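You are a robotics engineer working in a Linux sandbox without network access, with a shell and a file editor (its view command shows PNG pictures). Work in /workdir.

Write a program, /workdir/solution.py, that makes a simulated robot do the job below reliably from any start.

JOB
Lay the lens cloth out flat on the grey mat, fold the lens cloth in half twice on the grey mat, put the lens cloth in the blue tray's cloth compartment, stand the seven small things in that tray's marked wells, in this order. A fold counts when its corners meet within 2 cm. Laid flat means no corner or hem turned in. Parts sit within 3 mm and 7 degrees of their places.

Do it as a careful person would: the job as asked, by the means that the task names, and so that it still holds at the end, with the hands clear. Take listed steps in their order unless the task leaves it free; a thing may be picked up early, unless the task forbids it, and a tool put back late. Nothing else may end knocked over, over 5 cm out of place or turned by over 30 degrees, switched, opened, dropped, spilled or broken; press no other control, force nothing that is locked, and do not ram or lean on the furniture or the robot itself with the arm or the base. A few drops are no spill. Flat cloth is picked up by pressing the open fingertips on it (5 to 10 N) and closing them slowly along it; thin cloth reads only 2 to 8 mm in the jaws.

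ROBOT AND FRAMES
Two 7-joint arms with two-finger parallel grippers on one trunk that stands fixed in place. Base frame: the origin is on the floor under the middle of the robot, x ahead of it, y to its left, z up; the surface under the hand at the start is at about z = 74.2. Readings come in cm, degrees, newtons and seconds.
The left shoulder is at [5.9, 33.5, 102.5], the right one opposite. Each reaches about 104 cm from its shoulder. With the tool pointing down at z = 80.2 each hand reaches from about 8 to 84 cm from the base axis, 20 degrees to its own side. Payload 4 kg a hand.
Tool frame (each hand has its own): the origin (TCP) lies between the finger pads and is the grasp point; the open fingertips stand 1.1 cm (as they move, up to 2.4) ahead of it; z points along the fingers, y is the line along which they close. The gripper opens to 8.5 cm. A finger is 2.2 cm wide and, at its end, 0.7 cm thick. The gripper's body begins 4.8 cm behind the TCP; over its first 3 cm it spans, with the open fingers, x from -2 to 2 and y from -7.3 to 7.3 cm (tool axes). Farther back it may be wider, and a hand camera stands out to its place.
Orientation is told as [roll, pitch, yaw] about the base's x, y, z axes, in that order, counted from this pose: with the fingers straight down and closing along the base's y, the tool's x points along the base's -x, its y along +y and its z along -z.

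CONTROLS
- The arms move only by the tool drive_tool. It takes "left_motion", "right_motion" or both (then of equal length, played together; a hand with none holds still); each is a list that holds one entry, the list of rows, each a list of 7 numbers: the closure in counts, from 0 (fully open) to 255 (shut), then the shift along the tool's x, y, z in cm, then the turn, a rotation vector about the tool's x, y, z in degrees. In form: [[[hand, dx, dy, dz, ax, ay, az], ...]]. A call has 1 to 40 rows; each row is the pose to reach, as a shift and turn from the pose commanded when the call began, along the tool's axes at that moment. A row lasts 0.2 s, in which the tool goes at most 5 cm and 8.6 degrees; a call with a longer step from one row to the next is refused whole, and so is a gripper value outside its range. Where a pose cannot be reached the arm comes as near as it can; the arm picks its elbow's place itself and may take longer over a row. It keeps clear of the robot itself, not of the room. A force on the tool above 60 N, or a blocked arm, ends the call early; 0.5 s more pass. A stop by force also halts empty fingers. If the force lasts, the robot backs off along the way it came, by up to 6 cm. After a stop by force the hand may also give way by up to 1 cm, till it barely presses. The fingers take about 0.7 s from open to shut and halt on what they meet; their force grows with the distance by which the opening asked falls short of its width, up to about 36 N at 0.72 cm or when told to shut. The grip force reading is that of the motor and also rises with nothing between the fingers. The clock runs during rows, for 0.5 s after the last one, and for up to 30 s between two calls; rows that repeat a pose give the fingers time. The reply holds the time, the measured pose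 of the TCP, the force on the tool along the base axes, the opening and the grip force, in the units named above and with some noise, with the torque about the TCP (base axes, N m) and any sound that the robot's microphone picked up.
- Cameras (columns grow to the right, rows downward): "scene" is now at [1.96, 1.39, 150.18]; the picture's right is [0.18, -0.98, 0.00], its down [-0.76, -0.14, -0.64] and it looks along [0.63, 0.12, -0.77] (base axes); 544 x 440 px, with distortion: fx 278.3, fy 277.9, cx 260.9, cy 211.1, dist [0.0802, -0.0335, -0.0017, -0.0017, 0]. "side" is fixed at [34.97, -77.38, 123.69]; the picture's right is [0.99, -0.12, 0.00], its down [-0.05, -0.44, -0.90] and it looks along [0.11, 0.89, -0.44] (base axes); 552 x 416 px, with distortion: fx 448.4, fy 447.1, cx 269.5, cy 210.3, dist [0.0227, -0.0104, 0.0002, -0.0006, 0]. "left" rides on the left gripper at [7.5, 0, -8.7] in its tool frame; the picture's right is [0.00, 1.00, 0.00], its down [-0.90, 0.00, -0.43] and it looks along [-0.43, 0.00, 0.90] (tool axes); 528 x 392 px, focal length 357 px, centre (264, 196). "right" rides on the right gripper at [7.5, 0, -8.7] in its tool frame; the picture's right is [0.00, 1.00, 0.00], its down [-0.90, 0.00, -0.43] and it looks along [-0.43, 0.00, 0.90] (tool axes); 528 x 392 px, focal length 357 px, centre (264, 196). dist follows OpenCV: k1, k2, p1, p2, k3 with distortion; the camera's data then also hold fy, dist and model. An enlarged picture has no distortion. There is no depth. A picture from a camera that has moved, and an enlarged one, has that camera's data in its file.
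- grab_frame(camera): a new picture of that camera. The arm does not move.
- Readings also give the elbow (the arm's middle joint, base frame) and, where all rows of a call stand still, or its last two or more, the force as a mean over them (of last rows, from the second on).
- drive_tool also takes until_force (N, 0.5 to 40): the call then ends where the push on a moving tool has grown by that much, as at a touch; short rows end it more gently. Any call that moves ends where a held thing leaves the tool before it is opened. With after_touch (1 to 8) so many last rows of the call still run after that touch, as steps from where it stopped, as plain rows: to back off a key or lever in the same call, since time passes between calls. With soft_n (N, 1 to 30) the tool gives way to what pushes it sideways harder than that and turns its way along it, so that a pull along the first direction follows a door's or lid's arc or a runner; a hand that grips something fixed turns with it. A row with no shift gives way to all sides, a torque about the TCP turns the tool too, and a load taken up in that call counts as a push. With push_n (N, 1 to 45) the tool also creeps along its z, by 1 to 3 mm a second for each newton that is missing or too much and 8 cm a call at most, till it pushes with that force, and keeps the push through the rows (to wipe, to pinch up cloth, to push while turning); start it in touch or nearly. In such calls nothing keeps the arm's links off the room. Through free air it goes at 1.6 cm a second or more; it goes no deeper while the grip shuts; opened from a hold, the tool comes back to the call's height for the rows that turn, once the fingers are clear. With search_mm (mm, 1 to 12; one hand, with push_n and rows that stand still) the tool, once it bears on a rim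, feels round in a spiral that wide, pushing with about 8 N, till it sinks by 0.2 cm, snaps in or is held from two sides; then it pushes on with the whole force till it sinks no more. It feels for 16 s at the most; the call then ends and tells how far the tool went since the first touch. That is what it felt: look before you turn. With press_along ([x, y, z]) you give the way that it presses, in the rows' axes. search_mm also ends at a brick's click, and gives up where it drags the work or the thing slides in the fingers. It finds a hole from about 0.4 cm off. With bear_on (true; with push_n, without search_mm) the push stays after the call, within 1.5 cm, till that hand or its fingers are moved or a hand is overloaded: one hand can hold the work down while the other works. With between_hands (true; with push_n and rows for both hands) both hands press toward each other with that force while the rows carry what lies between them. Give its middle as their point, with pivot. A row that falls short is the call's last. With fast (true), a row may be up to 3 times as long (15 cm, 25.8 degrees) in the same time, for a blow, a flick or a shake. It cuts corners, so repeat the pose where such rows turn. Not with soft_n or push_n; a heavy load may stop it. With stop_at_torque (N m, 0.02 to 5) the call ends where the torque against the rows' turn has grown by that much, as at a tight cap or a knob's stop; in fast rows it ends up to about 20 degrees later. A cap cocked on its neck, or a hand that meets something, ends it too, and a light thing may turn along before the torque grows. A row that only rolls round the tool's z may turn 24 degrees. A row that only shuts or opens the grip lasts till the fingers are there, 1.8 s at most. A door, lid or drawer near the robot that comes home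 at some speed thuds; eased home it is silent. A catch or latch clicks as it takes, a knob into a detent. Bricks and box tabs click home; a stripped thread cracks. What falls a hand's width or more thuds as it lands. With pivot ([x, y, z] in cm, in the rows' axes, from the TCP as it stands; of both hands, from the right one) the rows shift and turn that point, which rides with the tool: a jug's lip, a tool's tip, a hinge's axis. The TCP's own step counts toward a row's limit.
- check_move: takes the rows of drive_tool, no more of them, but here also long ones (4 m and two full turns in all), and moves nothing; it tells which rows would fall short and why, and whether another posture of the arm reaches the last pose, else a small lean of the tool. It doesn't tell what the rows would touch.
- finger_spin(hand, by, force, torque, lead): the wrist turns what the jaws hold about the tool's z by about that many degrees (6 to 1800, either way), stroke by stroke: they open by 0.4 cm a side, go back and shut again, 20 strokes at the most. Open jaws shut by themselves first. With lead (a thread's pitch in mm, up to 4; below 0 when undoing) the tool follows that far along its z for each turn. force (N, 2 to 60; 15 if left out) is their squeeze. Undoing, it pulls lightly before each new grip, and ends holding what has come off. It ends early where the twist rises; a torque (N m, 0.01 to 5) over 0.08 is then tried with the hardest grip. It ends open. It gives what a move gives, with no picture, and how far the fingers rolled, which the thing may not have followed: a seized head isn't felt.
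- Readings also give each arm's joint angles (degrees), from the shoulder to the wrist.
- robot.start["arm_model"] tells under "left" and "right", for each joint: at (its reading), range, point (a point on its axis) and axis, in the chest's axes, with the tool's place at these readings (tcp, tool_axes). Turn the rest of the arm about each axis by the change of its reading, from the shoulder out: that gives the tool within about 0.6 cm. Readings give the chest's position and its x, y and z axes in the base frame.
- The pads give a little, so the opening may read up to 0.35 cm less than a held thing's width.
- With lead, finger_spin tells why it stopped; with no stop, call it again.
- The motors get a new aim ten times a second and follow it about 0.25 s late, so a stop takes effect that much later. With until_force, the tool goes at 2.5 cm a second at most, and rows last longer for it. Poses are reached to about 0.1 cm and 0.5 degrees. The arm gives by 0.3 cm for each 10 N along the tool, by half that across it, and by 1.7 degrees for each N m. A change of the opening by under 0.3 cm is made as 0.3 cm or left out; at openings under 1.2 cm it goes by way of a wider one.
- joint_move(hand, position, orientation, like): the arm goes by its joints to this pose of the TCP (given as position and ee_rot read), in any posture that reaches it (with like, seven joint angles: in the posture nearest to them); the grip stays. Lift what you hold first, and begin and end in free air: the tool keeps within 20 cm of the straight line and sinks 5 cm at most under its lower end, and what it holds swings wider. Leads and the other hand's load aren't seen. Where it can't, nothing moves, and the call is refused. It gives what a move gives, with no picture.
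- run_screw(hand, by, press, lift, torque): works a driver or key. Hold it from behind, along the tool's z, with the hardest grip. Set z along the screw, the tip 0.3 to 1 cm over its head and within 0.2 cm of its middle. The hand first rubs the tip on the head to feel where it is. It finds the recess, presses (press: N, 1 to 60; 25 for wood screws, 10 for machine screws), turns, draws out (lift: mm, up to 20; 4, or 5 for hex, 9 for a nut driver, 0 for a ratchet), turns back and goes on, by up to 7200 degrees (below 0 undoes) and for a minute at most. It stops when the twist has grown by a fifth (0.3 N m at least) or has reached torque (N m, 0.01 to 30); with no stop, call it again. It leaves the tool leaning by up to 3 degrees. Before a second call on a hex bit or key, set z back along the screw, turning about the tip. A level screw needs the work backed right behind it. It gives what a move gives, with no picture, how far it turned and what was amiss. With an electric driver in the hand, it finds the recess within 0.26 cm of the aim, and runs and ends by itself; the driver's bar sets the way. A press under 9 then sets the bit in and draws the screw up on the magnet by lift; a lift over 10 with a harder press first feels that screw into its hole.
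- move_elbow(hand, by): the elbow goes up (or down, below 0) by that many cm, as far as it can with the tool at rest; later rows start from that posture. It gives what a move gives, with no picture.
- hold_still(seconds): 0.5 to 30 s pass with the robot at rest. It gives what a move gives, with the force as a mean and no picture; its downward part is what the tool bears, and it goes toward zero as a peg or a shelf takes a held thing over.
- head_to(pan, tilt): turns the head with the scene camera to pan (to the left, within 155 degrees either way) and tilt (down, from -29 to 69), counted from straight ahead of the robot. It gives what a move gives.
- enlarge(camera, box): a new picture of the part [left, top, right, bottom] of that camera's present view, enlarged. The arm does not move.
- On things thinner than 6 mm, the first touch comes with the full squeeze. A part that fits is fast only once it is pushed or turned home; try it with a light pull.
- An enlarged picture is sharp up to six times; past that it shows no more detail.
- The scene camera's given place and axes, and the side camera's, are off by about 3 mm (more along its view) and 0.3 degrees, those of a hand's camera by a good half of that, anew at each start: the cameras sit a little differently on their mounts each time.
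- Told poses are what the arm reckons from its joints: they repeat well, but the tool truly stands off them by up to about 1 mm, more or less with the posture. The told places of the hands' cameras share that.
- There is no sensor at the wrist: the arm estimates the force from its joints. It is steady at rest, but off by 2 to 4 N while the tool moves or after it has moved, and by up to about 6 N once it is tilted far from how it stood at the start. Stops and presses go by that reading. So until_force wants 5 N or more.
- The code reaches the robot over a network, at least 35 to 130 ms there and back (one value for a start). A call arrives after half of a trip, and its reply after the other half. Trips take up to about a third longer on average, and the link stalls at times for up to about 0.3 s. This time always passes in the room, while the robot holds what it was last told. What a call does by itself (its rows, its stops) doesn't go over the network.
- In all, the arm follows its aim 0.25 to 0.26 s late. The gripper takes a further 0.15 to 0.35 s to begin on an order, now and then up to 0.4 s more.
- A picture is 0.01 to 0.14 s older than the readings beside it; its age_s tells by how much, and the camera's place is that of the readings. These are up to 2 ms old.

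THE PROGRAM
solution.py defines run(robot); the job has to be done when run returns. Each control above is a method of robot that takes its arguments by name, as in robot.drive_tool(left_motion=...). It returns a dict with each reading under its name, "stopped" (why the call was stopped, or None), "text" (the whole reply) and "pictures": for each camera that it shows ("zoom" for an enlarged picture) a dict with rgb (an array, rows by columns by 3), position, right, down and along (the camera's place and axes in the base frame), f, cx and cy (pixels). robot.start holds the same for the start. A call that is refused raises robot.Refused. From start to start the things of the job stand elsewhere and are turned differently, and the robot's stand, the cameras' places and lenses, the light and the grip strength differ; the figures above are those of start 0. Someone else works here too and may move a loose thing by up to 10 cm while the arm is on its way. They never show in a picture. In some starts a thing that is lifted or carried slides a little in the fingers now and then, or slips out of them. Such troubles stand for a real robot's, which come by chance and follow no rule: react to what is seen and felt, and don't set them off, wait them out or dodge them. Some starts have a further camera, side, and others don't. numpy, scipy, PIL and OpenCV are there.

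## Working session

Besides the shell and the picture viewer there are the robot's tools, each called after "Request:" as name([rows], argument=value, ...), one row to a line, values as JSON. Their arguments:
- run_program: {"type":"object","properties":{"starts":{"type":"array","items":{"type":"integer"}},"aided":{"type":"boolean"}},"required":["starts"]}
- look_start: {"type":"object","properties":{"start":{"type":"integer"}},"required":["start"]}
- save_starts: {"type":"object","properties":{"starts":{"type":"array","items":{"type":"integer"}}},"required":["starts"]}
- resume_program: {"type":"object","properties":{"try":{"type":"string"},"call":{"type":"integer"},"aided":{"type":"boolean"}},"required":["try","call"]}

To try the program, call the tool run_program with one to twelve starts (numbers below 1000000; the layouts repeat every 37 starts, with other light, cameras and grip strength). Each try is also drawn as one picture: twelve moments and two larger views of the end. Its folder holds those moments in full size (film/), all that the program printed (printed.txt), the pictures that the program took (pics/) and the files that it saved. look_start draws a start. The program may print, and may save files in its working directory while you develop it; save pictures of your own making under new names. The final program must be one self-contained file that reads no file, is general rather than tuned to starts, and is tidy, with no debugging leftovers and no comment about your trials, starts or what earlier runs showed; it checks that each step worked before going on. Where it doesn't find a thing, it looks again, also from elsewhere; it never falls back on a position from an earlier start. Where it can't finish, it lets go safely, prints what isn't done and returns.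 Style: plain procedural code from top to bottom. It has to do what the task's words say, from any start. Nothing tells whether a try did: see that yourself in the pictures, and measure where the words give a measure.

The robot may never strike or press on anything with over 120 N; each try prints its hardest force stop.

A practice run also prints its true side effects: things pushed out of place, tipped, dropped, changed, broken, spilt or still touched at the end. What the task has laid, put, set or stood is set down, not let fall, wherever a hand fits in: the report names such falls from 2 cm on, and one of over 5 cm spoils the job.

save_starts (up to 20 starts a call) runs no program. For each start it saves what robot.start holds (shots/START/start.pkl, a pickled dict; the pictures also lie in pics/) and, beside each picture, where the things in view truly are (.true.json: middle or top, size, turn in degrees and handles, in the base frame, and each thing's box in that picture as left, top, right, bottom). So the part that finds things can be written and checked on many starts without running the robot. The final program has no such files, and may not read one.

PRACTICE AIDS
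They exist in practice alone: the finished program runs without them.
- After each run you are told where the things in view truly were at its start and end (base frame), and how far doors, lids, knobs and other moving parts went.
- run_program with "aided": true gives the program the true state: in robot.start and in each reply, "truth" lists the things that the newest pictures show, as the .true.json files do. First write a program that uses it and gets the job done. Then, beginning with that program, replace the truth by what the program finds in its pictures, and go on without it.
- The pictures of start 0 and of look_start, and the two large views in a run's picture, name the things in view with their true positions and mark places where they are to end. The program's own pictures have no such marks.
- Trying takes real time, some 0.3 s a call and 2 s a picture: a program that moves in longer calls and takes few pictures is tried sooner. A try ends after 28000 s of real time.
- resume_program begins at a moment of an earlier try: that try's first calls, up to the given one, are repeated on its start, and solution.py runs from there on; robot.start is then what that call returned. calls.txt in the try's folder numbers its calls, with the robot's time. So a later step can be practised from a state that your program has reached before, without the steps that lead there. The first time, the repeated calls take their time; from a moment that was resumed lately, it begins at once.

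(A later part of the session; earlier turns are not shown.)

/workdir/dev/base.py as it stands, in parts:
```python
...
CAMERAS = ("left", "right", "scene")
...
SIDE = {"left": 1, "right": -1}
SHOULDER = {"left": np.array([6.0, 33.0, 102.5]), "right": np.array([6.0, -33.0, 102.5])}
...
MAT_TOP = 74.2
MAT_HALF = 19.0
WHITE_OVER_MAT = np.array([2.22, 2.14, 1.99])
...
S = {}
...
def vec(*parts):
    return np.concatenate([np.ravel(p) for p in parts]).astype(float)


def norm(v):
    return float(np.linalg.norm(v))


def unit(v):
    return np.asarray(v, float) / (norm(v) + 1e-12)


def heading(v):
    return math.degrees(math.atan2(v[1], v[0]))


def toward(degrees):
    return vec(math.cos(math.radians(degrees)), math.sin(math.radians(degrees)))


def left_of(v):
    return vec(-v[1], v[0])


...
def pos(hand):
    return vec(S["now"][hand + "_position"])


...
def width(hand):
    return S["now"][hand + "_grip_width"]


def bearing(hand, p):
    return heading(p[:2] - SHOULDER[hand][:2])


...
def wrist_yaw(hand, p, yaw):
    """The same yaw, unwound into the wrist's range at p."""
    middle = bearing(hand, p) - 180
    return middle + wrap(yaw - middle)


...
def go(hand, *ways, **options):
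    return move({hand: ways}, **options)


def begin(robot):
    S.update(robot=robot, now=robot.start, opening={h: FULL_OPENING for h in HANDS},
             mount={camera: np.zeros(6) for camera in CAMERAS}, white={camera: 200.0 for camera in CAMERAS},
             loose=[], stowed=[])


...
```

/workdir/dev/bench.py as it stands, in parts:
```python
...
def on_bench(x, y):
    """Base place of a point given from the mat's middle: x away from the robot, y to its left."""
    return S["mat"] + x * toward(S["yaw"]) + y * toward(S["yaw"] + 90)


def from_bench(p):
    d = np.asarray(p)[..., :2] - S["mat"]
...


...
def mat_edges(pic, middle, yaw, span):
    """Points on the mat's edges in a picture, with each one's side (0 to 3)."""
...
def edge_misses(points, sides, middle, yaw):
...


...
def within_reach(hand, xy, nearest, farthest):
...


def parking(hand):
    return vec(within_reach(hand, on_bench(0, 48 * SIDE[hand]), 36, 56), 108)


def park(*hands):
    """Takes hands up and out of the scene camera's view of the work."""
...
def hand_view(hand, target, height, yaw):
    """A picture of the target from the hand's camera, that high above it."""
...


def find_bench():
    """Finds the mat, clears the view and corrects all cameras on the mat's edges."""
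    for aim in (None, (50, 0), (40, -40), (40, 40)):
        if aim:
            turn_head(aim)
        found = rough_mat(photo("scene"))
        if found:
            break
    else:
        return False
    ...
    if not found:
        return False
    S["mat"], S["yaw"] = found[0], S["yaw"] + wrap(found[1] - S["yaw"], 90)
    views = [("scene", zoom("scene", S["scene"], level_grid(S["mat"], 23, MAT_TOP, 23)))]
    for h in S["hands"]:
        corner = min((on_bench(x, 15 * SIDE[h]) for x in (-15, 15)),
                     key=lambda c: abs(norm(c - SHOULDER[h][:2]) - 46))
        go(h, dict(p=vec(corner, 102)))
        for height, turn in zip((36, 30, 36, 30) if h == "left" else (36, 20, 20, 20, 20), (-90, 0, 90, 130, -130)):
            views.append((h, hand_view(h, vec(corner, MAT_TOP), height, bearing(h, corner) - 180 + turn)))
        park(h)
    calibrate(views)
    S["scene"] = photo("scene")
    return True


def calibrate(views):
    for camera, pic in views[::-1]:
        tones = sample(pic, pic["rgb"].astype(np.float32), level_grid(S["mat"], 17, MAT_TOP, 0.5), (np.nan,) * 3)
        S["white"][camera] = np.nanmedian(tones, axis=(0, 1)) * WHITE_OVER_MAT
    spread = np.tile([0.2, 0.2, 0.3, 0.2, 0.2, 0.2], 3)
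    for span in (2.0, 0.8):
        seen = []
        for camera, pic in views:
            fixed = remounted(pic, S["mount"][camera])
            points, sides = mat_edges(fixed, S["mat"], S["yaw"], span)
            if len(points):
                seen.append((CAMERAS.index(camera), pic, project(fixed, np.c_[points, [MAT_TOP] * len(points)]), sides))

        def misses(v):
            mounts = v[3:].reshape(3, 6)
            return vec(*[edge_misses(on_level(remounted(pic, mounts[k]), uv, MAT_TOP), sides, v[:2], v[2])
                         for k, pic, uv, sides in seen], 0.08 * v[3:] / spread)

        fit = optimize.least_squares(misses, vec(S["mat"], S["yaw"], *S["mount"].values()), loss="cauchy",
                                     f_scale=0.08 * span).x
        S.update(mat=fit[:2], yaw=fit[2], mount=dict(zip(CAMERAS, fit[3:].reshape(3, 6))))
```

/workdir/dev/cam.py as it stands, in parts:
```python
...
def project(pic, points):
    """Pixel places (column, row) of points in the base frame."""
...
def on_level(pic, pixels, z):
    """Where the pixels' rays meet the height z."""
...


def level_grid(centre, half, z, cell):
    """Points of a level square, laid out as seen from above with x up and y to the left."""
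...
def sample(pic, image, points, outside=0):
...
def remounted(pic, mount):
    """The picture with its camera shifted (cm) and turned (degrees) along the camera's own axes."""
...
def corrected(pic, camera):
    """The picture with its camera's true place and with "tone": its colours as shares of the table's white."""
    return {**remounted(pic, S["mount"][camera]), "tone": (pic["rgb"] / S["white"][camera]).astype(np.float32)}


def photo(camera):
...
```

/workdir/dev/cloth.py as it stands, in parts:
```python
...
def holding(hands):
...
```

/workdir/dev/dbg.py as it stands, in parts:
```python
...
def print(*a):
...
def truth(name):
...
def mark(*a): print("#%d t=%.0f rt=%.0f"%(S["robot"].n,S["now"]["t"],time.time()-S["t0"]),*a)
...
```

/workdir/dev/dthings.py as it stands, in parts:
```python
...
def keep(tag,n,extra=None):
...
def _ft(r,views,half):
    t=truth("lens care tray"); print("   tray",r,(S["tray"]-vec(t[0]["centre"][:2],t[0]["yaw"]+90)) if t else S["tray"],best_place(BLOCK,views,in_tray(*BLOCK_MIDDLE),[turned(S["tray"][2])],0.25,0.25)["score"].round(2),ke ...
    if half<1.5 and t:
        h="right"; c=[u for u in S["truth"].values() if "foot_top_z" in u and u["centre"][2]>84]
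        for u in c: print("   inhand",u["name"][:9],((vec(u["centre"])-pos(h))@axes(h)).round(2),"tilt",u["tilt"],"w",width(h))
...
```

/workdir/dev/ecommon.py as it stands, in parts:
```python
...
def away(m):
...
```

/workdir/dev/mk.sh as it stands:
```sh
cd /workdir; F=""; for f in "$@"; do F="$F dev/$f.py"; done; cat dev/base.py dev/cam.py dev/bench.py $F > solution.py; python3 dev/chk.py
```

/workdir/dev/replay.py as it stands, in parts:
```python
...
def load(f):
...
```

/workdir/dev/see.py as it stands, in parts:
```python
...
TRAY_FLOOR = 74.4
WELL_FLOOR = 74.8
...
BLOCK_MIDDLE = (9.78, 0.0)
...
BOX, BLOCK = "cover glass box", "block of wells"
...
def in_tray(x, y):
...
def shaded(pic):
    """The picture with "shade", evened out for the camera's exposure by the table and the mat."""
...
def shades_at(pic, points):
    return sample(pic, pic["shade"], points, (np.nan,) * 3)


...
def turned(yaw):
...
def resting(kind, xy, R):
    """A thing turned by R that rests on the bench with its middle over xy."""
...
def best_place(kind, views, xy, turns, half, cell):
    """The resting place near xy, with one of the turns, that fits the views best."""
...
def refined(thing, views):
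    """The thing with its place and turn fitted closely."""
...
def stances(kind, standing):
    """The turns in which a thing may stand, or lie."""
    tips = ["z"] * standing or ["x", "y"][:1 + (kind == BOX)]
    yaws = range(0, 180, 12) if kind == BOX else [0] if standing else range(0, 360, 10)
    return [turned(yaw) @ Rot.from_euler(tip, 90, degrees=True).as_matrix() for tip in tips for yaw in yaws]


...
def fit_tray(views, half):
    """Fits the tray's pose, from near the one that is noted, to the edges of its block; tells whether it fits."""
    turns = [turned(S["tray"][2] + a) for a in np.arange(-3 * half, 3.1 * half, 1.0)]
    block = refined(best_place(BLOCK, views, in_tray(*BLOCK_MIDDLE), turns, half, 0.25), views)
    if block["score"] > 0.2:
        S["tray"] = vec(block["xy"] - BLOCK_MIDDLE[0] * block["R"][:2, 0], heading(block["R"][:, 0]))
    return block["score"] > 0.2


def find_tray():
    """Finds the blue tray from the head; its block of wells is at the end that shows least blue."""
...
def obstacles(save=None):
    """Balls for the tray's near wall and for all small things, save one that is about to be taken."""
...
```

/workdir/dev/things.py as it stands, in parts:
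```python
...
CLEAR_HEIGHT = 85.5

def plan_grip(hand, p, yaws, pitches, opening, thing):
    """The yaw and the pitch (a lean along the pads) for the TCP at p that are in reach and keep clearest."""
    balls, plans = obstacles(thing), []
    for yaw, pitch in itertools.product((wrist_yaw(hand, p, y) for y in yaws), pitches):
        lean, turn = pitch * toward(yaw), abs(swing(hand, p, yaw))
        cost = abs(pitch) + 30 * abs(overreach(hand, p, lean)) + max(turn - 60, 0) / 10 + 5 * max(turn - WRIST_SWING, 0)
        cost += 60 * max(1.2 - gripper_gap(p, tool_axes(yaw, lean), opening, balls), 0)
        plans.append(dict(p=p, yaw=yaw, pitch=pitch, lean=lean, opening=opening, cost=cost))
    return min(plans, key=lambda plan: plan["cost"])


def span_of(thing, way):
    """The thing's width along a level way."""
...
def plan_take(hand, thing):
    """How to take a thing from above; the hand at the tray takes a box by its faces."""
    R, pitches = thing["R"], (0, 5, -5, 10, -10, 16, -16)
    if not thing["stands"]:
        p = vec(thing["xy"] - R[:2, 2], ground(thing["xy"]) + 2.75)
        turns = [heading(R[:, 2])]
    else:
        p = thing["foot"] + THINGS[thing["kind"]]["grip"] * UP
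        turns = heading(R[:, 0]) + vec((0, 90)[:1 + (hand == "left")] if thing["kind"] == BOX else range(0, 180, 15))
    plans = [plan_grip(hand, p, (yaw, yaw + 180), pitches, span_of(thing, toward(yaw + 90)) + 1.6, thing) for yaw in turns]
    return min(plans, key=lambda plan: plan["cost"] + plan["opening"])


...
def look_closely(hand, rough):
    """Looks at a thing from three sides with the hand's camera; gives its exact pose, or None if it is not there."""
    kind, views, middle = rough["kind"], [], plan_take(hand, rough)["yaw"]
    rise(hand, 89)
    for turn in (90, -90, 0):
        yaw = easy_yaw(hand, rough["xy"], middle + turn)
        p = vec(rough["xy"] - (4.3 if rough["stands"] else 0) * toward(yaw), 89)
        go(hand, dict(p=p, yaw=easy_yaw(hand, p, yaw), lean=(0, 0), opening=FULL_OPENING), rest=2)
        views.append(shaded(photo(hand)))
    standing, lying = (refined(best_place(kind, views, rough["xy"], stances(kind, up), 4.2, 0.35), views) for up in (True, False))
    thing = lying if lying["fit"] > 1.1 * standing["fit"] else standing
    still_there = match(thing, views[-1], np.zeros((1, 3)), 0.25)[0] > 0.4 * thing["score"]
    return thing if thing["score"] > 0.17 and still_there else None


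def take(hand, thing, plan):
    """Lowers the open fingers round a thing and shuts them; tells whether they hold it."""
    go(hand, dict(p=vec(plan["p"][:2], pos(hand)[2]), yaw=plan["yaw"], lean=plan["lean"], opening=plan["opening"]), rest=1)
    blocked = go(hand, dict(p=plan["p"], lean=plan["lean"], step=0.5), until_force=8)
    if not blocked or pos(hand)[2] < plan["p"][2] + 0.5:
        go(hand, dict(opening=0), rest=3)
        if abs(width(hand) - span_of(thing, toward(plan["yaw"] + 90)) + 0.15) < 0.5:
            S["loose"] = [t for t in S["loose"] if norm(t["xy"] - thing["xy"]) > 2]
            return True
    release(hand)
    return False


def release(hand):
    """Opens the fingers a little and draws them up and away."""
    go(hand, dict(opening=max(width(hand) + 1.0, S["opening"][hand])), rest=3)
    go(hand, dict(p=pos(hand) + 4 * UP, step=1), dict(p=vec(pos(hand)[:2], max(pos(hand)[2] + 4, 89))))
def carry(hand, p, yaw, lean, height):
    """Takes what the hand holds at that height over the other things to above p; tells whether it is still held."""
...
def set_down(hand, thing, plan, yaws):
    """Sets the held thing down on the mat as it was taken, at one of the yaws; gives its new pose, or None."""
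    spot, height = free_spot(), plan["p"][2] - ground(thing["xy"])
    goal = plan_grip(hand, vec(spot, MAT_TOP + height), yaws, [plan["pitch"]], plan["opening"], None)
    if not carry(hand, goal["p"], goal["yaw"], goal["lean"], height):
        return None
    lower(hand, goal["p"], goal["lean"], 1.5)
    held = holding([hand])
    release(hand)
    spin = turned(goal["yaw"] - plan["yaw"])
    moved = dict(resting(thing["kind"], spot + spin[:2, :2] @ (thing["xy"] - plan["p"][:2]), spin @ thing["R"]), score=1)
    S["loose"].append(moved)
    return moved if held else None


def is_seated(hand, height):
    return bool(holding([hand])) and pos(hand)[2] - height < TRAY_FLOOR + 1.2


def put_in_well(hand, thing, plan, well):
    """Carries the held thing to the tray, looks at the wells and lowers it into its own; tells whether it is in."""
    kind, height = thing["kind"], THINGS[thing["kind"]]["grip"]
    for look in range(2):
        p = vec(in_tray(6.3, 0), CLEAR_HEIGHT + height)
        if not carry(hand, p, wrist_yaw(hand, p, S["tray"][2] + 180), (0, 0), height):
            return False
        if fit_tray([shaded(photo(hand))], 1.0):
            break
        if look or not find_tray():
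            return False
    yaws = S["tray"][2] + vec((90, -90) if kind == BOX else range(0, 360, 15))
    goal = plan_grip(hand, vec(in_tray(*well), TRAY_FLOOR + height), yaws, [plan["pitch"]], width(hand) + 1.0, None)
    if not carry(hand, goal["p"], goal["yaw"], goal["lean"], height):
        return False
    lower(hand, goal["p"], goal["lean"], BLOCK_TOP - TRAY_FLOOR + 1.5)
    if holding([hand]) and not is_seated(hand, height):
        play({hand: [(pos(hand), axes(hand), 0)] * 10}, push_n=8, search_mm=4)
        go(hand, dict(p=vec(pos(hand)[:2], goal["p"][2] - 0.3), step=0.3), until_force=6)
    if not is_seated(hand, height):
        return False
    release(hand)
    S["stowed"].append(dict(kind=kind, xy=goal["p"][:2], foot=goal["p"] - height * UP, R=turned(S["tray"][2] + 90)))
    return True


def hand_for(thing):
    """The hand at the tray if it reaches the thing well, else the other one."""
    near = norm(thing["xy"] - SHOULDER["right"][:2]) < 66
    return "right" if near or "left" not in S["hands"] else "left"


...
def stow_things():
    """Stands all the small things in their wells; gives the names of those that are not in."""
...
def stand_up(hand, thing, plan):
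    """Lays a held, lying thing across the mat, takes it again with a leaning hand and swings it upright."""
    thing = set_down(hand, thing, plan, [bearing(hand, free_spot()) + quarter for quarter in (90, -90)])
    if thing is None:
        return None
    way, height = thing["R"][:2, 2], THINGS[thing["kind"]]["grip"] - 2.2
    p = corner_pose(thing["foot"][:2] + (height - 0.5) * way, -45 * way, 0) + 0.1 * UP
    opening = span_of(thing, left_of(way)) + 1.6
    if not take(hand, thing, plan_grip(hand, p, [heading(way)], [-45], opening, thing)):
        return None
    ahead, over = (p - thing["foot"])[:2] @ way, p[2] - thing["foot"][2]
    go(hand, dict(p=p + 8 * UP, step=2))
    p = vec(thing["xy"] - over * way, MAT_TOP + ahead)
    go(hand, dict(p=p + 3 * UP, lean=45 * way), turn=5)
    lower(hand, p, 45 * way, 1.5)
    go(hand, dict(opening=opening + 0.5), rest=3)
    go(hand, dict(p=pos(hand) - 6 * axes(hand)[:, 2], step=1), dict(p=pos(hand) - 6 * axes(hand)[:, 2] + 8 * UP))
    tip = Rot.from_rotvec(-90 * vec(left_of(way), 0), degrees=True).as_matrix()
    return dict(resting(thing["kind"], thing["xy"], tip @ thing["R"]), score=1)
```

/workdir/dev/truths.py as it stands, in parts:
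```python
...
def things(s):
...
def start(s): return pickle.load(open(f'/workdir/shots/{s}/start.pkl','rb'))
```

```bash
cd /workdir; cat runs/042_start6/log.txt | cut -c1-220 | head -70; echo; cat runs/042_start21/log.txt | cut -c1-220 | head -50
```

```text
#30 t=73 rt=85 bench [ 61.61 -15.33] 0.13 ['left', 'right']
   tray True [0.2  0.04 0.38] 0.36 T01
#40 t=82 rt=103 survey 7 of 7 ['cover gla up [-2.3 44.8] sc 0.32 fit 0.00 err [-0.19  0.33] tilt 0 dyaw -5.0', 'cover gla up [-14.8  33.1] sc 0.30 fit 0.00 err [-0.12  0.35] tilt 0 dyaw -9.0'] V02
#48 t=98 rt=124 look left cover gla up [-2.  44.6] sc 0.34 fit 0.36 err [0.07 0.13] tilt 0 dyaw 0.5 K03
   take True w 1.81 swing 28 pitch 0 cost 0
   lower dz 0.23 F [-1.3, 0.7, 1.8] w 1.81
#57 t=121 rt=151 set left True
#65 t=145 rt=181 look right cover gla LYING [-9.  12.2] sc 0.24 fit 0.23 err [-0.04  0.23] tilt 0 dyaw -0.5 K04
   take True w 1.81 swing 58 pitch 0 cost 0
   lower dz 0.0 F [-1.5, -0.9, 2.0] w 1.81
#74 t=170 rt=210 set right True
   take True w 1.81 swing 93 pitch -45 cost 48
   lower dz 0.02 F [-1.3, 0.7, 1.7] w 1.81
#83 t=198 rt=239 stand_up right True
#91 t=212 rt=257 look right cover gla up [-8.4 11.1] sc 0.29 fit 0.25 err [ 0.13 -0.23] tilt 90 dyaw -66.0 K05
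   take True w 1.81 swing -88 pitch 0 cost 3
   tray False [0.2  0.04 0.38] 0.15 T06
   inhand cover gla [-0.4  -0.04  3.51] tilt 90 w 1.81
   tray True [0.19 0.02 0.38] 0.37 T07
   tray False [0.19 0.02 0.38] 0.19 T08
   inhand cover gla [-0.44 -0.07  3.48] tilt 90 w 1.81
#105 t=238 rt=294 PUT cover glass box False
   lower dz 0.33 F [-1.8, -0.7, 0.5] w 1.81
#111 t=251 rt=309 set right True
#119 t=266 rt=327 look right cover gla LYING [-9.3 12. ] sc 0.32 fit 0.25 err [0.1  0.04] tilt 90 dyaw 60.0 K09
   take True w 1.81 swing -33 pitch 0 cost 0
   lower dz -0.11 F [-1.8, -1.2, 3.5] w 1.81
#128 t=290 rt=356 set right True
   take True w 1.81 swing 93 pitch -45 cost 48
   lower dz -0.01 F [-1.4, -2.7, 1.5] w 1.81
#137 t=318 rt=387 stand_up right True
#145 t=333 rt=408 look right cover gla LYING [-8.6 11.4] sc 0.34 fit 0.30 err [ 0.81 -0.55] tilt 90 dyaw 3.0 K10
   take True w 1.81 swing -88 pitch 0 cost 3
   lower dz 0.28 F [-1.7, -0.6, 1.2] w 1.81
#154 t=354 rt=433 set right True
   take True w 1.81 swing -93 pitch -45 cost 141
   lower dz 0.12 F [-0.8, 0.6, -1.6] w 1.81
#163 t=378 rt=458 stand_up right True
#171 t=396 rt=479 look right cover gla up [-9.5 12.7] sc 0.25 fit 0.22 err [-0.02  0.13] tilt 90 dyaw -78.0 K11
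   take True w 1.81 swing 89 pitch 0 cost 3
   tray False [0.19 0.02 0.38] 0.19 T12
   inhand cover gla [-0.17 -0.04  3.96] tilt 89 w 1.81
   tray True [0.21 0.1  0.12] 0.36 T13
   tray False [0.21 0.1  0.12] 0.17 T14
   inhand cover gla [-0.18 -0.01  3.91] tilt 89 w 1.81
#185 t=423 rt=523 PUT cover glass box False
   lower dz 0.8 F [-1.3, -1.4, -0.5] w 1.81
#191 t=436 rt=539 set right True
#199 t=450 rt=563 look right cover gla LYING [-9.  11.8] sc 0.32 fit 0.26 err [ 0.04 -0.12] tilt 90 dyaw -36.5 K15
   take True w 1.81 swing -31 pitch 0 cost 0
   lower dz -0.02 F [-0.2, -1.2, 1.8] w 1.81
#208 t=474 rt=589 set right True
   take True w 1.81 swing 93 pitch -45 cost 48
   lower dz -0.01 F [-0.7, -2.2, 0.7] w 1.81
#217 t=501 rt=622 stand_up right True
#225 t=515 rt=639 look right cover gla LYING [-8.6 11.4] sc 0.35 fit 0.32 err [-0.08  0.24] tilt 0 dyaw -0.0 K16
   take True w 1.81 swing -88 pitch 0 cost 3
   lower dz -0.07 F [-1.1, -0.5, 3.1] w 1.81
#234 t=538 rt=668 set right True
   take True w 1.81 swing -93 pitch -45 cost 141
   lower dz -0.07 F [-1.0, -1.2, 1.3] w 1.81
#243 t=562 rt=697 stand_up right True
#251 t=581 rt=718 look right cover gla up [-9.5 12.9] sc 0.24 fit 0.22 err [-0.09  0.1 ] tilt 90 dyaw 82.5 K17
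   take True w 1.81 swing 88 pitch 0 cost 3
   tray False [0.21 0.1  0.12] 0.14 T18
   inhand cover gla [-0.12 -0.    3.58] tilt 90 w 1.81
   tray True [0.2  0.05 0.38] 0.36 T19
   tray False [0.2  0.05 0.38] 0.18 T20
   inhand cover gla [-0.07 -0.    3.94] tilt 91 w 1.81
#265 t=607 rt=762 PUT cover glass box False

#30 t=67 rt=80 bench [46.54  9.56] -0.16 ['left', 'right']
   tray True [ 0.01 -0.1  -0.25] 0.4 T01
#40 t=77 rt=102 survey 7 of 7 ['cover gla LYING [-10.1  51.9] sc 0.35 fit 0.00 err [0.41 0.36] tilt 0 dyaw -4.0', 'cover gla LYING [-6.4 29.4] sc 0.29 fit 0.00 err [0.15 0.47] tilt 0 dyaw -1.0'] V02
#48 t=96 rt=125 look left cover gla up [-10.4  51.6] sc 0.37 fit 0.31 err [0.12 0.06] tilt 0 dyaw 0.0 K03
   take True w 1.79 swing 81 pitch 0 cost 2
   lower dz 0.03 F [-0.7, -0.1, 1.6] w 1.79
#57 t=123 rt=156 set left True
#65 t=147 rt=182 look right cover gla up [-0. -6.] sc 0.33 fit 0.25 err [-0.01  0.04] tilt 0 dyaw -0.5 K04
   take True w 1.79 swing 47 pitch 0 cost 0
   tray True [-0.14 -0.02 -0.25] 0.24 T05
   inhand cover gla [0.01 0.03 3.2 ] tilt 0 w 1.79
   lower dz 2.88 F [-0.9, -0.2, -0.6] w 1.79
    #76 drive_tool  the right tool went since the first touch: [-0.65, -0.85, 0.0]
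#79 t=190 rt=239 PUT cover glass box True
#84 t=196 rt=252 survey 6 of 6 ['cover gla LYING [-6.4 29.4] sc 0.30 fit 0.00 err [0.15 0.47] tilt 0 dyaw -1.0'] V06
#92 t=212 rt=272 look left cover gla up [-6.4 28.9] sc 0.29 fit 0.29 err [ 0.12 -0.04] tilt 0 dyaw -0.0 K07
   take True w 4.4 swing 58 pitch 0 cost 0
   lower dz 0.42 F [1.0, -0.5, 1.6] w 4.4
#101 t=238 rt=301 set left True
#109 t=260 rt=327 look right cover gla up [-0.1 -5.9] sc 0.36 fit 0.35 err [-0.03 -0.04] tilt 0 dyaw 0.0 K08
   take True w 1.79 swing -42 pitch 0 cost 0
   tray True [-0.2  -0.05 -0.5 ] 0.24 T09
   inhand cover gla [0.01 0.03 3.19] tilt 1 w 1.79
   lower dz 0.4 F [0.1, -0.7, 0.6] w 1.79
#121 t=287 rt=365 PUT cover glass box True
#126 t=294 rt=375 survey 5 of 5 ['air blowe up [-2.7 41.4] sc 0.52 fit 0.00 err [0.06 0.22] tilt 0'] V10
#134 t=308 rt=397 look left air blowe up [-2.7 41.2] sc 0.62 fit 0.57 err [ 0.04 -0.  ] tilt 0 K11
   take False w 4.51 swing -55 pitch 0 cost 0
#144 t=328 rt=421 survey 5 of 5 ['air blowe up [-2.5 41.6] sc 0.52 fit 0.00 err [0.29 0.38] tilt 0'] V12
#152 t=342 rt=440 look left air blowe up [-2.7 41.3] sc 0.61 fit 0.59 err [0.09 0.04] tilt 0 K13
   take False w 4.48 swing -55 pitch 0 cost 0
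#182 t=396 rt=573 survey 5 of 5 ['air blowe up [-2.5 41.6] sc 0.52 fit 0.00 err [0.29 0.38] tilt 0'] V14
#190 t=415 rt=596 look left air blowe up [-2.7 41.2] sc 0.59 fit 0.59 err [0.11 0.02] tilt 0 K15
   take False w 4.51 swing -55 pitch 0 cost 0
#220 t=467 rt=712 survey 5 of 5 ['air blowe up [-2.5 41.6] sc 0.51 fit 0.00 err [0.18 0.41] tilt 0'] V16
#228 t=487 rt=739 look left air blowe up [-2.6 41.2] sc 0.60 fit 0.58 err [0.02 0.02] tilt 0 K17
   take False w 4.48 swing -55 pitch 0 cost 0
#258 t=539 rt=863 survey 5 of 5 ['air blowe up [-2.5 41.6] sc 0.51 fit 0.00 err [0.18 0.41] tilt 0'] V18
#266 t=558 rt=894 look left air blowe up [-2.6 41.3] sc 0.66 fit 0.59 err [0.09 0.04] tilt 0 K19
   take False w 4.51 swing -55 pitch 0 cost 0
#296 t=611 rt=1031 survey 5 of 5 ['air blowe up [-2.4 41.5] sc 0.50 fit 0.00 err [0.15 0.24] tilt 0'] V20
#304 t=630 rt=1060 look left air blowe up [-2.5 41.3] sc 0.54 fit 0.58 err [0.02 0.04] tilt 0 K21
   take False w 4.51 swing -55 pitch 0 cost 0
#334 t=692 rt=1231 survey 5 of 5 ['air blowe up [-2.2 41.6] sc 0.51 fit 0.00 err [0.21 0.31] tilt 0'] V22
#342 t=712 rt=1254 look left air blowe up [-2.4 41.3] sc 0.59 fit 0.57 err [ 0.03 -0.01] tilt 0 K23
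   take False w 4.51 swing -55 pitch 0 cost 0
#372 t=771 rt=1383 survey 5 of 5 ['air blowe up [-2.4 41.6] sc 0.49 fit 0.00 err [0.08 0.31] tilt 0'] V24
#380 t=791 rt=1404 look left air blowe up [-2.3 41.4] sc 0.66 fit 0.58 err [0.11 0.03] tilt 0 K25
#380 t=791 rt=1404 late
```

View /workdir/start0/pics/000_scene.png

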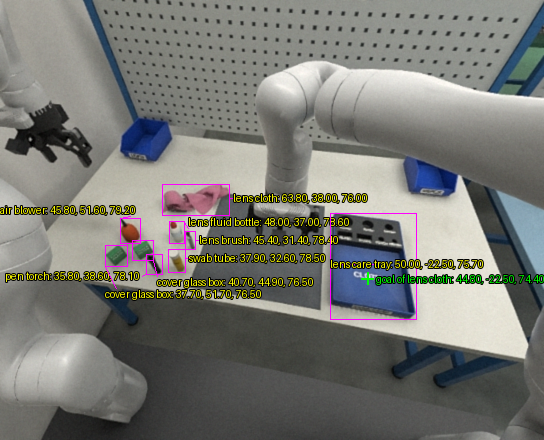

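```bash
cd /workdir; python3 - <<'E'
import pickle,glob,json,numpy as np
for d in sorted(glob.glob('shots/*'),key=lambda s:int(s.split('/')[1]))[:37]:
    s=pickle.load(open(d+'/start.pkl','rb'))
    T=json.load(open(d+'/pics/000_scene.true.json'))['things']
    m=[t for t in T if t['name']=='grey mat']
    ys=[t['centre'][1] for t in T if 'foot_top_z' in t and t['size'][0]<5]
    print(d, m and m[0]['top'], s['left_position'], s['right_position'], ys and (min(ys),max(ys)))
E
```

```text
shots/0 [51.5, 9.5, 74.2] [48.24, 58.32, 103.45] [37.53, 3.27, 100.34] (31.4, 51.7)
shots/1 [51.5, -0.5, 74.2] [49.62, 47.66, 106.79] [45.59, -5.81, 100.73] (22.9, 55.2)
shots/2 [51.5, 4.5, 74.2] [49.54, 43.57, 108.03] [37.54, -1.93, 109.19] (27.2, 57.4)
shots/3 [51.5, -5.5, 74.2] [49.55, 31.96, 106.9] [45.02, -9.19, 109.38] (17.1, 38.6)
shots/4 [46.5, -5.5, 74.2] [44.49, 31.25, 108.56] [53.23, -11.04, 100.34] (17.8, 42.0)
shots/5 [46.7, -61.5, 74.2] [39.79, 41.9, 98.82] [40.87, -47.57, 108.12] (-40.7, -12.6)
shots/6 [61.5, -15.5, 74.2] [52.42, 27.18, 104.59] [48.9, -23.77, 99.45] (8.8, 37.4)
shots/7 [56.5, -10.5, 74.2] [53.7, 25.32, 98.56] [53.01, -12.1, 100.53] (11.8, 41.6)
shots/8 [51.5, 9.5, 74.2] [47.07, 57.57, 108.52] [37.58, 1.21, 104.15] (31.8, 64.9)
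shots/9 [61.5, -15.5, 74.2] [48.99, 23.54, 99.55] [43.59, -14.74, 109.43] (7.1, 33.9)
shots/10 [56.5, -5.5, 74.2] [44.77, 30.76, 108.93] [44.6, -11.13, 104.37] (19.0, 40.2)
shots/11 [46.5, -10.5, 74.2] [52.76, 33.9, 101.65] [50.8, -19.31, 102.17] (11.4, 32.1)
shots/12 [51.5, -5.5, 74.2] [55.08, 40.33, 100.13] [53.39, -9.89, 100.53] (17.3, 43.8)
shots/13 [51.5, -25.5, 74.2] [51.84, 16.44, 101.05] [45.21, -30.22, 108.62] (-2.2, 22.0)
shots/14 [46.5, -10.5, 74.2] [49.2, 23.09, 104.15] [44.25, -12.52, 105.23] (13.1, 41.8)
shots/15 [51.5, 4.5, 74.2] [43.86, 46.72, 109.39] [37.62, -0.27, 102.28] (29.1, 58.3)
shots/16 [41.5, 4.5, 74.2] [51.37, 54.94, 100.0] [37.56, -2.03, 104.43] (27.1, 53.0)
shots/17 [41.5, 4.5, 74.2] [52.38, 54.01, 102.73] [37.6, 2.39, 105.47] (24.7, 55.5)
shots/18 [41.5, -10.5, 74.2] [55.94, 38.32, 98.88] [52.93, -12.24, 100.93] (13.6, 38.5)
shots/19 [41.5, 4.5, 74.2] [36.01, 53.26, 99.54] [37.09, 6.18, 98.78] (28.8, 49.7)
shots/20 [56.5, -5.5, 74.2] [45.31, 30.05, 108.13] [53.02, -11.87, 100.32] (18.3, 45.1)
shots/21 [46.5, 9.5, 74.2] [46.1, 53.13, 108.15] [37.53, 1.02, 99.2] (33.0, 61.1)
shots/22 [41.5, -10.5, 74.2] [49.75, 30.31, 103.84] [43.57, -14.75, 108.47] (11.8, 32.3)
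shots/23 [46.5, 4.5, 74.2] [51.24, 55.08, 101.64] [37.62, -1.01, 99.66] (27.8, 47.8)
shots/24 [56.5, -5.5, 74.2] [44.3, 31.54, 104.87] [45.48, -6.82, 103.51] (18.5, 40.6)
shots/25 [56.5, -10.5, 74.2] [49.4, 22.52, 102.68] [45.17, -8.6, 107.25] (12.3, 41.2)
shots/26 [41.5, -5.5, 74.2] [53.93, 46.29, 99.65] [37.58, -1.93, 102.53] (16.7, 45.2)
shots/27 [51.5, -5.5, 74.2] [48.95, 39.19, 108.19] [45.44, -6.99, 102.88] (17.1, 45.9)
shots/28 [46.5, 4.5, 74.2] [49.04, 57.89, 105.75] [37.4, 3.97, 106.92] (30.1, 55.6)
shots/29 [51.5, -5.5, 74.2] [50.09, 37.65, 105.71] [37.42, -4.27, 104.62] (15.1, 45.5)
shots/30 [41.5, -0.5, 74.2] [44.34, 44.24, 109.44] [37.64, -0.71, 104.29] (21.9, 48.2)
shots/31 [41.5, -5.5, 74.2] [50.07, 37.76, 99.15] [45.28, -7.84, 106.88] (18.1, 36.3)
shots/32 [51.5, -0.5, 74.2] [42.91, 33.32, 105.58] [45.72, -5.01, 100.9] (19.9, 50.3)
shots/33 [46.5, -5.5, 74.2] [45.5, 29.79, 103.36] [45.08, -8.91, 108.73] (16.7, 45.4)
shots/34 [51.5, -0.5, 74.2] [47.13, 45.82, 109.29] [53.46, -9.78, 98.84] (22.1, 52.7)
shots/35 [41.5, -10.5, 74.2] [52.23, 38.96, 103.92] [53.29, -10.49, 101.15] (14.8, 40.7)
shots/36 [56.5, -10.5, 74.2] [45.13, 30.4, 107.44] [42.74, -16.97, 107.69] (12.9, 42.5)
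```

```bash
cd /workdir; python3 - <<'E'
import re
def sub(f,a,b,n=1):
    s=open(f).read(); assert s.count(a)>=1,(f,a); open(f,'w').write(s.replace(a,b) if n==0 else s.replace(a,b,n))
sub('dev/bench.py','''    return vec(within_reach(hand, on_bench(0, 48 * SIDE[hand]), 36, 56), 108)''',
'''    aside = np.clip(40 - SIDE[hand] * S["mat"][1], 48, 60) if len(S["hands"]) > 1 else 48
    return vec(within_reach(hand, on_bench(0, aside * SIDE[hand]), 36, 56), 108)''')
sub('dev/bench.py','''        for height, turn in zip((36, 30, 36, 30) if h == "left" else (36, 20, 20, 20, 20), (-90, 0, 90, 130, -130)):
            views.append((h, hand_view(h, vec(corner, MAT_TOP), height, bearing(h, corner) - 180 + turn)))
''','''        views += [(h, hand_view(h, vec(corner, MAT_TOP), 34, bearing(h, corner) + turn)) for turn in (90, -90)]
''')
s=open('dev/bench.py').read()
i=s.index('def calibrate')
s=s[:i]+'''def calibrate(views):
    """Notes each camera's white, and fits the mat's pose and the scene camera's mount to the mat's edges."""
    for camera, pic in views:
        tones = sample(pic, pic["rgb"].astype(np.float32), level_grid(S["mat"], 17, MAT_TOP, 0.5), (np.nan,) * 3)
        S["white"][camera] = np.nanmedian(tones, axis=(0, 1)) * WHITE_OVER_MAT
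    for span in (2.0, 0.8):
        seen = []
        for camera, pic in views:
            fixed = remounted(pic, S["mount"] * (camera == "scene"))
            points, sides = mat_edges(fixed, S["mat"], S["yaw"], span)
            if len(points):
                seen.append((camera == "scene", pic, project(fixed, np.c_[points, [MAT_TOP] * len(points)]), sides))

        def misses(v):
            return vec(*[edge_misses(on_level(remounted(pic, v[3:] * free), uv, MAT_TOP), sides, v[:2], v[2])
                         for free, pic, uv, sides in seen], v[3:])

        fit = optimize.least_squares(misses, vec(S["mat"], S["yaw"], S["mount"]), loss="soft_l1", f_scale=0.3).x
        S.update(mat=fit[:2], yaw=fit[2], mount=fit[3:])
'''
open('dev/bench.py','w').write(s)
sub('dev/bench.py','"""Finds the mat, clears the view and corrects all cameras on the mat\'s edges."""','"""Finds the mat, clears the view and corrects the scene camera on the mat\'s edges."""')
sub('dev/base.py','''             mount={camera: np.zeros(6) for camera in CAMERAS}, white={camera: 200.0 for camera in CAMERAS},
             loose=[], stowed=[])''','''             mount=np.zeros(6), white={camera: 200.0 for camera in CAMERAS}, loose=[], stowed=[])''')
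sub('dev/cam.py','''    return {**remounted(pic, S["mount"][camera]), "tone": (pic["rgb"] / S["white"][camera]).astype(np.float32)}''',
'''    tone = (pic["rgb"] / S["white"][camera]).astype(np.float32)
    return {**remounted(pic, S["mount"] * (camera == "scene")), "tone": tone}''')
sub('dev/see.py','''    tips = ["z"] * standing or ["x", "y"][:1 + (kind == BOX)]
    yaws = range(0, 180, 12) if kind == BOX else [0] if standing else range(0, 360, 10)
    return [turned(yaw) @ Rot.from_euler(tip, 90, degrees=True).as_matrix() for tip in tips for yaw in yaws]''',
'''    yaws = range(0, 180, 12) if kind == BOX else [0] if standing else range(0, 360, 10)
    return [turned(yaw) @ Rot.from_euler("x", 0 if standing else 90, degrees=True).as_matrix() for yaw in yaws]''')
sub('dev/see.py','''    block = refined(best_place(BLOCK, views, in_tray(*BLOCK_MIDDLE), turns, half, 0.25), views)
    if block["score"] > 0.2:
        S["tray"] = vec(block["xy"] - BLOCK_MIDDLE[0] * block["R"][:2, 0], heading(block["R"][:, 0]))
    return block["score"] > 0.2''','''    blocks = [refined(best_place(BLOCK, [pic], in_tray(*BLOCK_MIDDLE), turns, half, 0.25), [pic]) for pic in views]
    if min(b["score"] for b in blocks) < 0.2 or norm(blocks[0]["xy"] - blocks[-1]["xy"]) > 1.2:
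        return False
    way = unit(sum(b["R"][:2, 0] for b in blocks))
    S["tray"] = vec(np.mean([b["xy"] for b in blocks], axis=0) - BLOCK_MIDDLE[0] * way, heading(way))
    return True''')
sub('dev/things.py','''        if abs(width(hand) - span_of(thing, toward(plan["yaw"] + 90)) + 0.15) < 0.5:''','''        if 0.6 * plan["span"] < width(hand) < plan["span"] + 0.4:''')
sub('dev/things.py','''    release(hand)
    return False


def release(hand):
    """Opens the fingers a little and draws them up and away."""
    go(hand, dict(opening=max(width(hand) + 1.0, S["opening"][hand])), rest=3)''','''    release(hand, plan)
    return False


def release(hand, plan):
    """Opens the fingers a little and draws them up and away."""
    go(hand, dict(opening=max(plan["opening"], width(hand) + 1.0)), rest=3)''')
sub('dev/things.py','''def plan_grip(hand, p, yaws, pitches, opening, thing):
    """The yaw and the pitch (a lean along the pads) for the TCP at p that are in reach and keep clearest."""
    balls, plans = obstacles(thing), []''','''def plan_grip(hand, p, yaws, pitches, span, thing=None):
    """The yaw and the pitch (a lean along the pads) for the TCP at p that are in reach and keep clearest."""
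    balls, plans, opening = obstacles(thing), [], span + (1.6 if thing else 1.0)''')
sub('dev/things.py','lean=lean, opening=opening, cost=cost))','lean=lean, span=span, opening=opening, cost=cost))')
sub('dev/things.py','span_of(thing, toward(yaw + 90)) + 1.6, thing) for','span_of(thing, toward(yaw + 90)), thing) for')
sub('dev/things.py','[plan["pitch"]], plan["opening"], None)','[plan["pitch"]], plan["span"])')
sub('dev/things.py','''    held = holding([hand])
    release(hand)''','''    held = holding([hand])
    release(hand, goal)''')
sub('dev/things.py','pos(hand)[2] - height < TRAY_FLOOR + 1.2','pos(hand)[2] - height < WELL_FLOOR + 1.2')
sub('dev/things.py','''        p = vec(in_tray(6.3, 0), CLEAR_HEIGHT + height)
        if not carry(hand, p, wrist_yaw(hand, p, S["tray"][2] + 180), (0, 0), height):
            return False
        if fit_tray([shaded(photo(hand))], 1.0):
            break
''','''        views = []
        for side in (1, -1):
            p = vec(in_tray(BLOCK_MIDDLE[0], 2 * side), CLEAR_HEIGHT + height)
            if not carry(hand, p, wrist_yaw(hand, p, S["tray"][2] + 90 * side), (0, 0), height):
                return False
            views.append(shaded(photo(hand)))
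        if fit_tray(views, 1.0):
            break
''')
sub('dev/things.py','TRAY_FLOOR + height), yaws, [plan["pitch"]], width(hand) + 1.0, None)','WELL_FLOOR + height), yaws, [plan["pitch"]], plan["span"])')
sub('dev/things.py','BLOCK_TOP - TRAY_FLOOR + 1.5','BLOCK_TOP - WELL_FLOOR + 1.5')
sub('dev/things.py','''    release(hand)
    S["stowed"]''','''    release(hand, goal)
    S["stowed"]''')
sub('dev/things.py','''    near = norm(thing["xy"] - SHOULDER["right"][:2]) < 66''','''    near = norm(thing["xy"] - SHOULDER["right"][:2]) < 68 and from_bench(thing["xy"])[1] < MAT_HALF''')
sub('dev/things.py','''    opening = span_of(thing, left_of(way)) + 1.6
    if not take(hand, thing, plan_grip(hand, p, [heading(way)], [-45], opening, thing)):''','''    plan = plan_grip(hand, p, [heading(way)], [-45], span_of(thing, left_of(way)), thing)
    if not take(hand, thing, plan):''')
sub('dev/things.py','dict(opening=opening + 0.5), rest=3','dict(opening=plan["opening"] + 0.5), rest=3')
sub('dev/things.py','''    thing = lying if lying["fit"] > 1.1 * standing["fit"] else standing
''','''    thing = lying if lying["fit"] > 1.1 * standing["fit"] else standing
    if thing["stands"]:
        sides = [best_place(kind, [pic], thing["xy"], [thing["R"]], 0.4, 0.05)["xy"] for pic in views[:2]]
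        thing = {**thing, "joint": thing["xy"], **resting(kind, np.mean(sides, axis=0), thing["R"])}
''')
sub('dev/dthings.py','''    return s
''','''    if t and "joint" in th: s+=" joint %s"%(th["joint"]-t["centre"][:2]).round(2)
    return s
''')
sub('dev/dthings.py','''keep("T",1))''','''keep("T",len(views)))''')
E
grep -n "S\[\"mount\"\]" dev/base.py dev/cam.py dev/bench.py dev/see.py dev/things.py dev/cloth.py
cat > dev/s6.py <<'E'
CAP=1000
def run(robot):
    begin(robot); find_bench(); m=truth("grey mat")[0]; mark("bench",S["mat"]-m["top"][:2],S["yaw"],S["hands"],S["mount"])
    try:
        find_tray()
        mark("missing",stow_things())
    except Late: mark("late")
    park()
E
sh dev/mk.sh see things cloth dbg dthings s6
```

```text
dev/cam.py:61:    return {**remounted(pic, S["mount"] * (camera == "scene")), "tone": tone}
dev/bench.py:144:            fixed = remounted(pic, S["mount"] * (camera == "scene"))
dev/bench.py:153:        fit = optimize.least_squares(misses, vec(S["mat"], S["yaw"], S["mount"]), loss="soft_l1", f_scale=0.3).x
lines 1394
```

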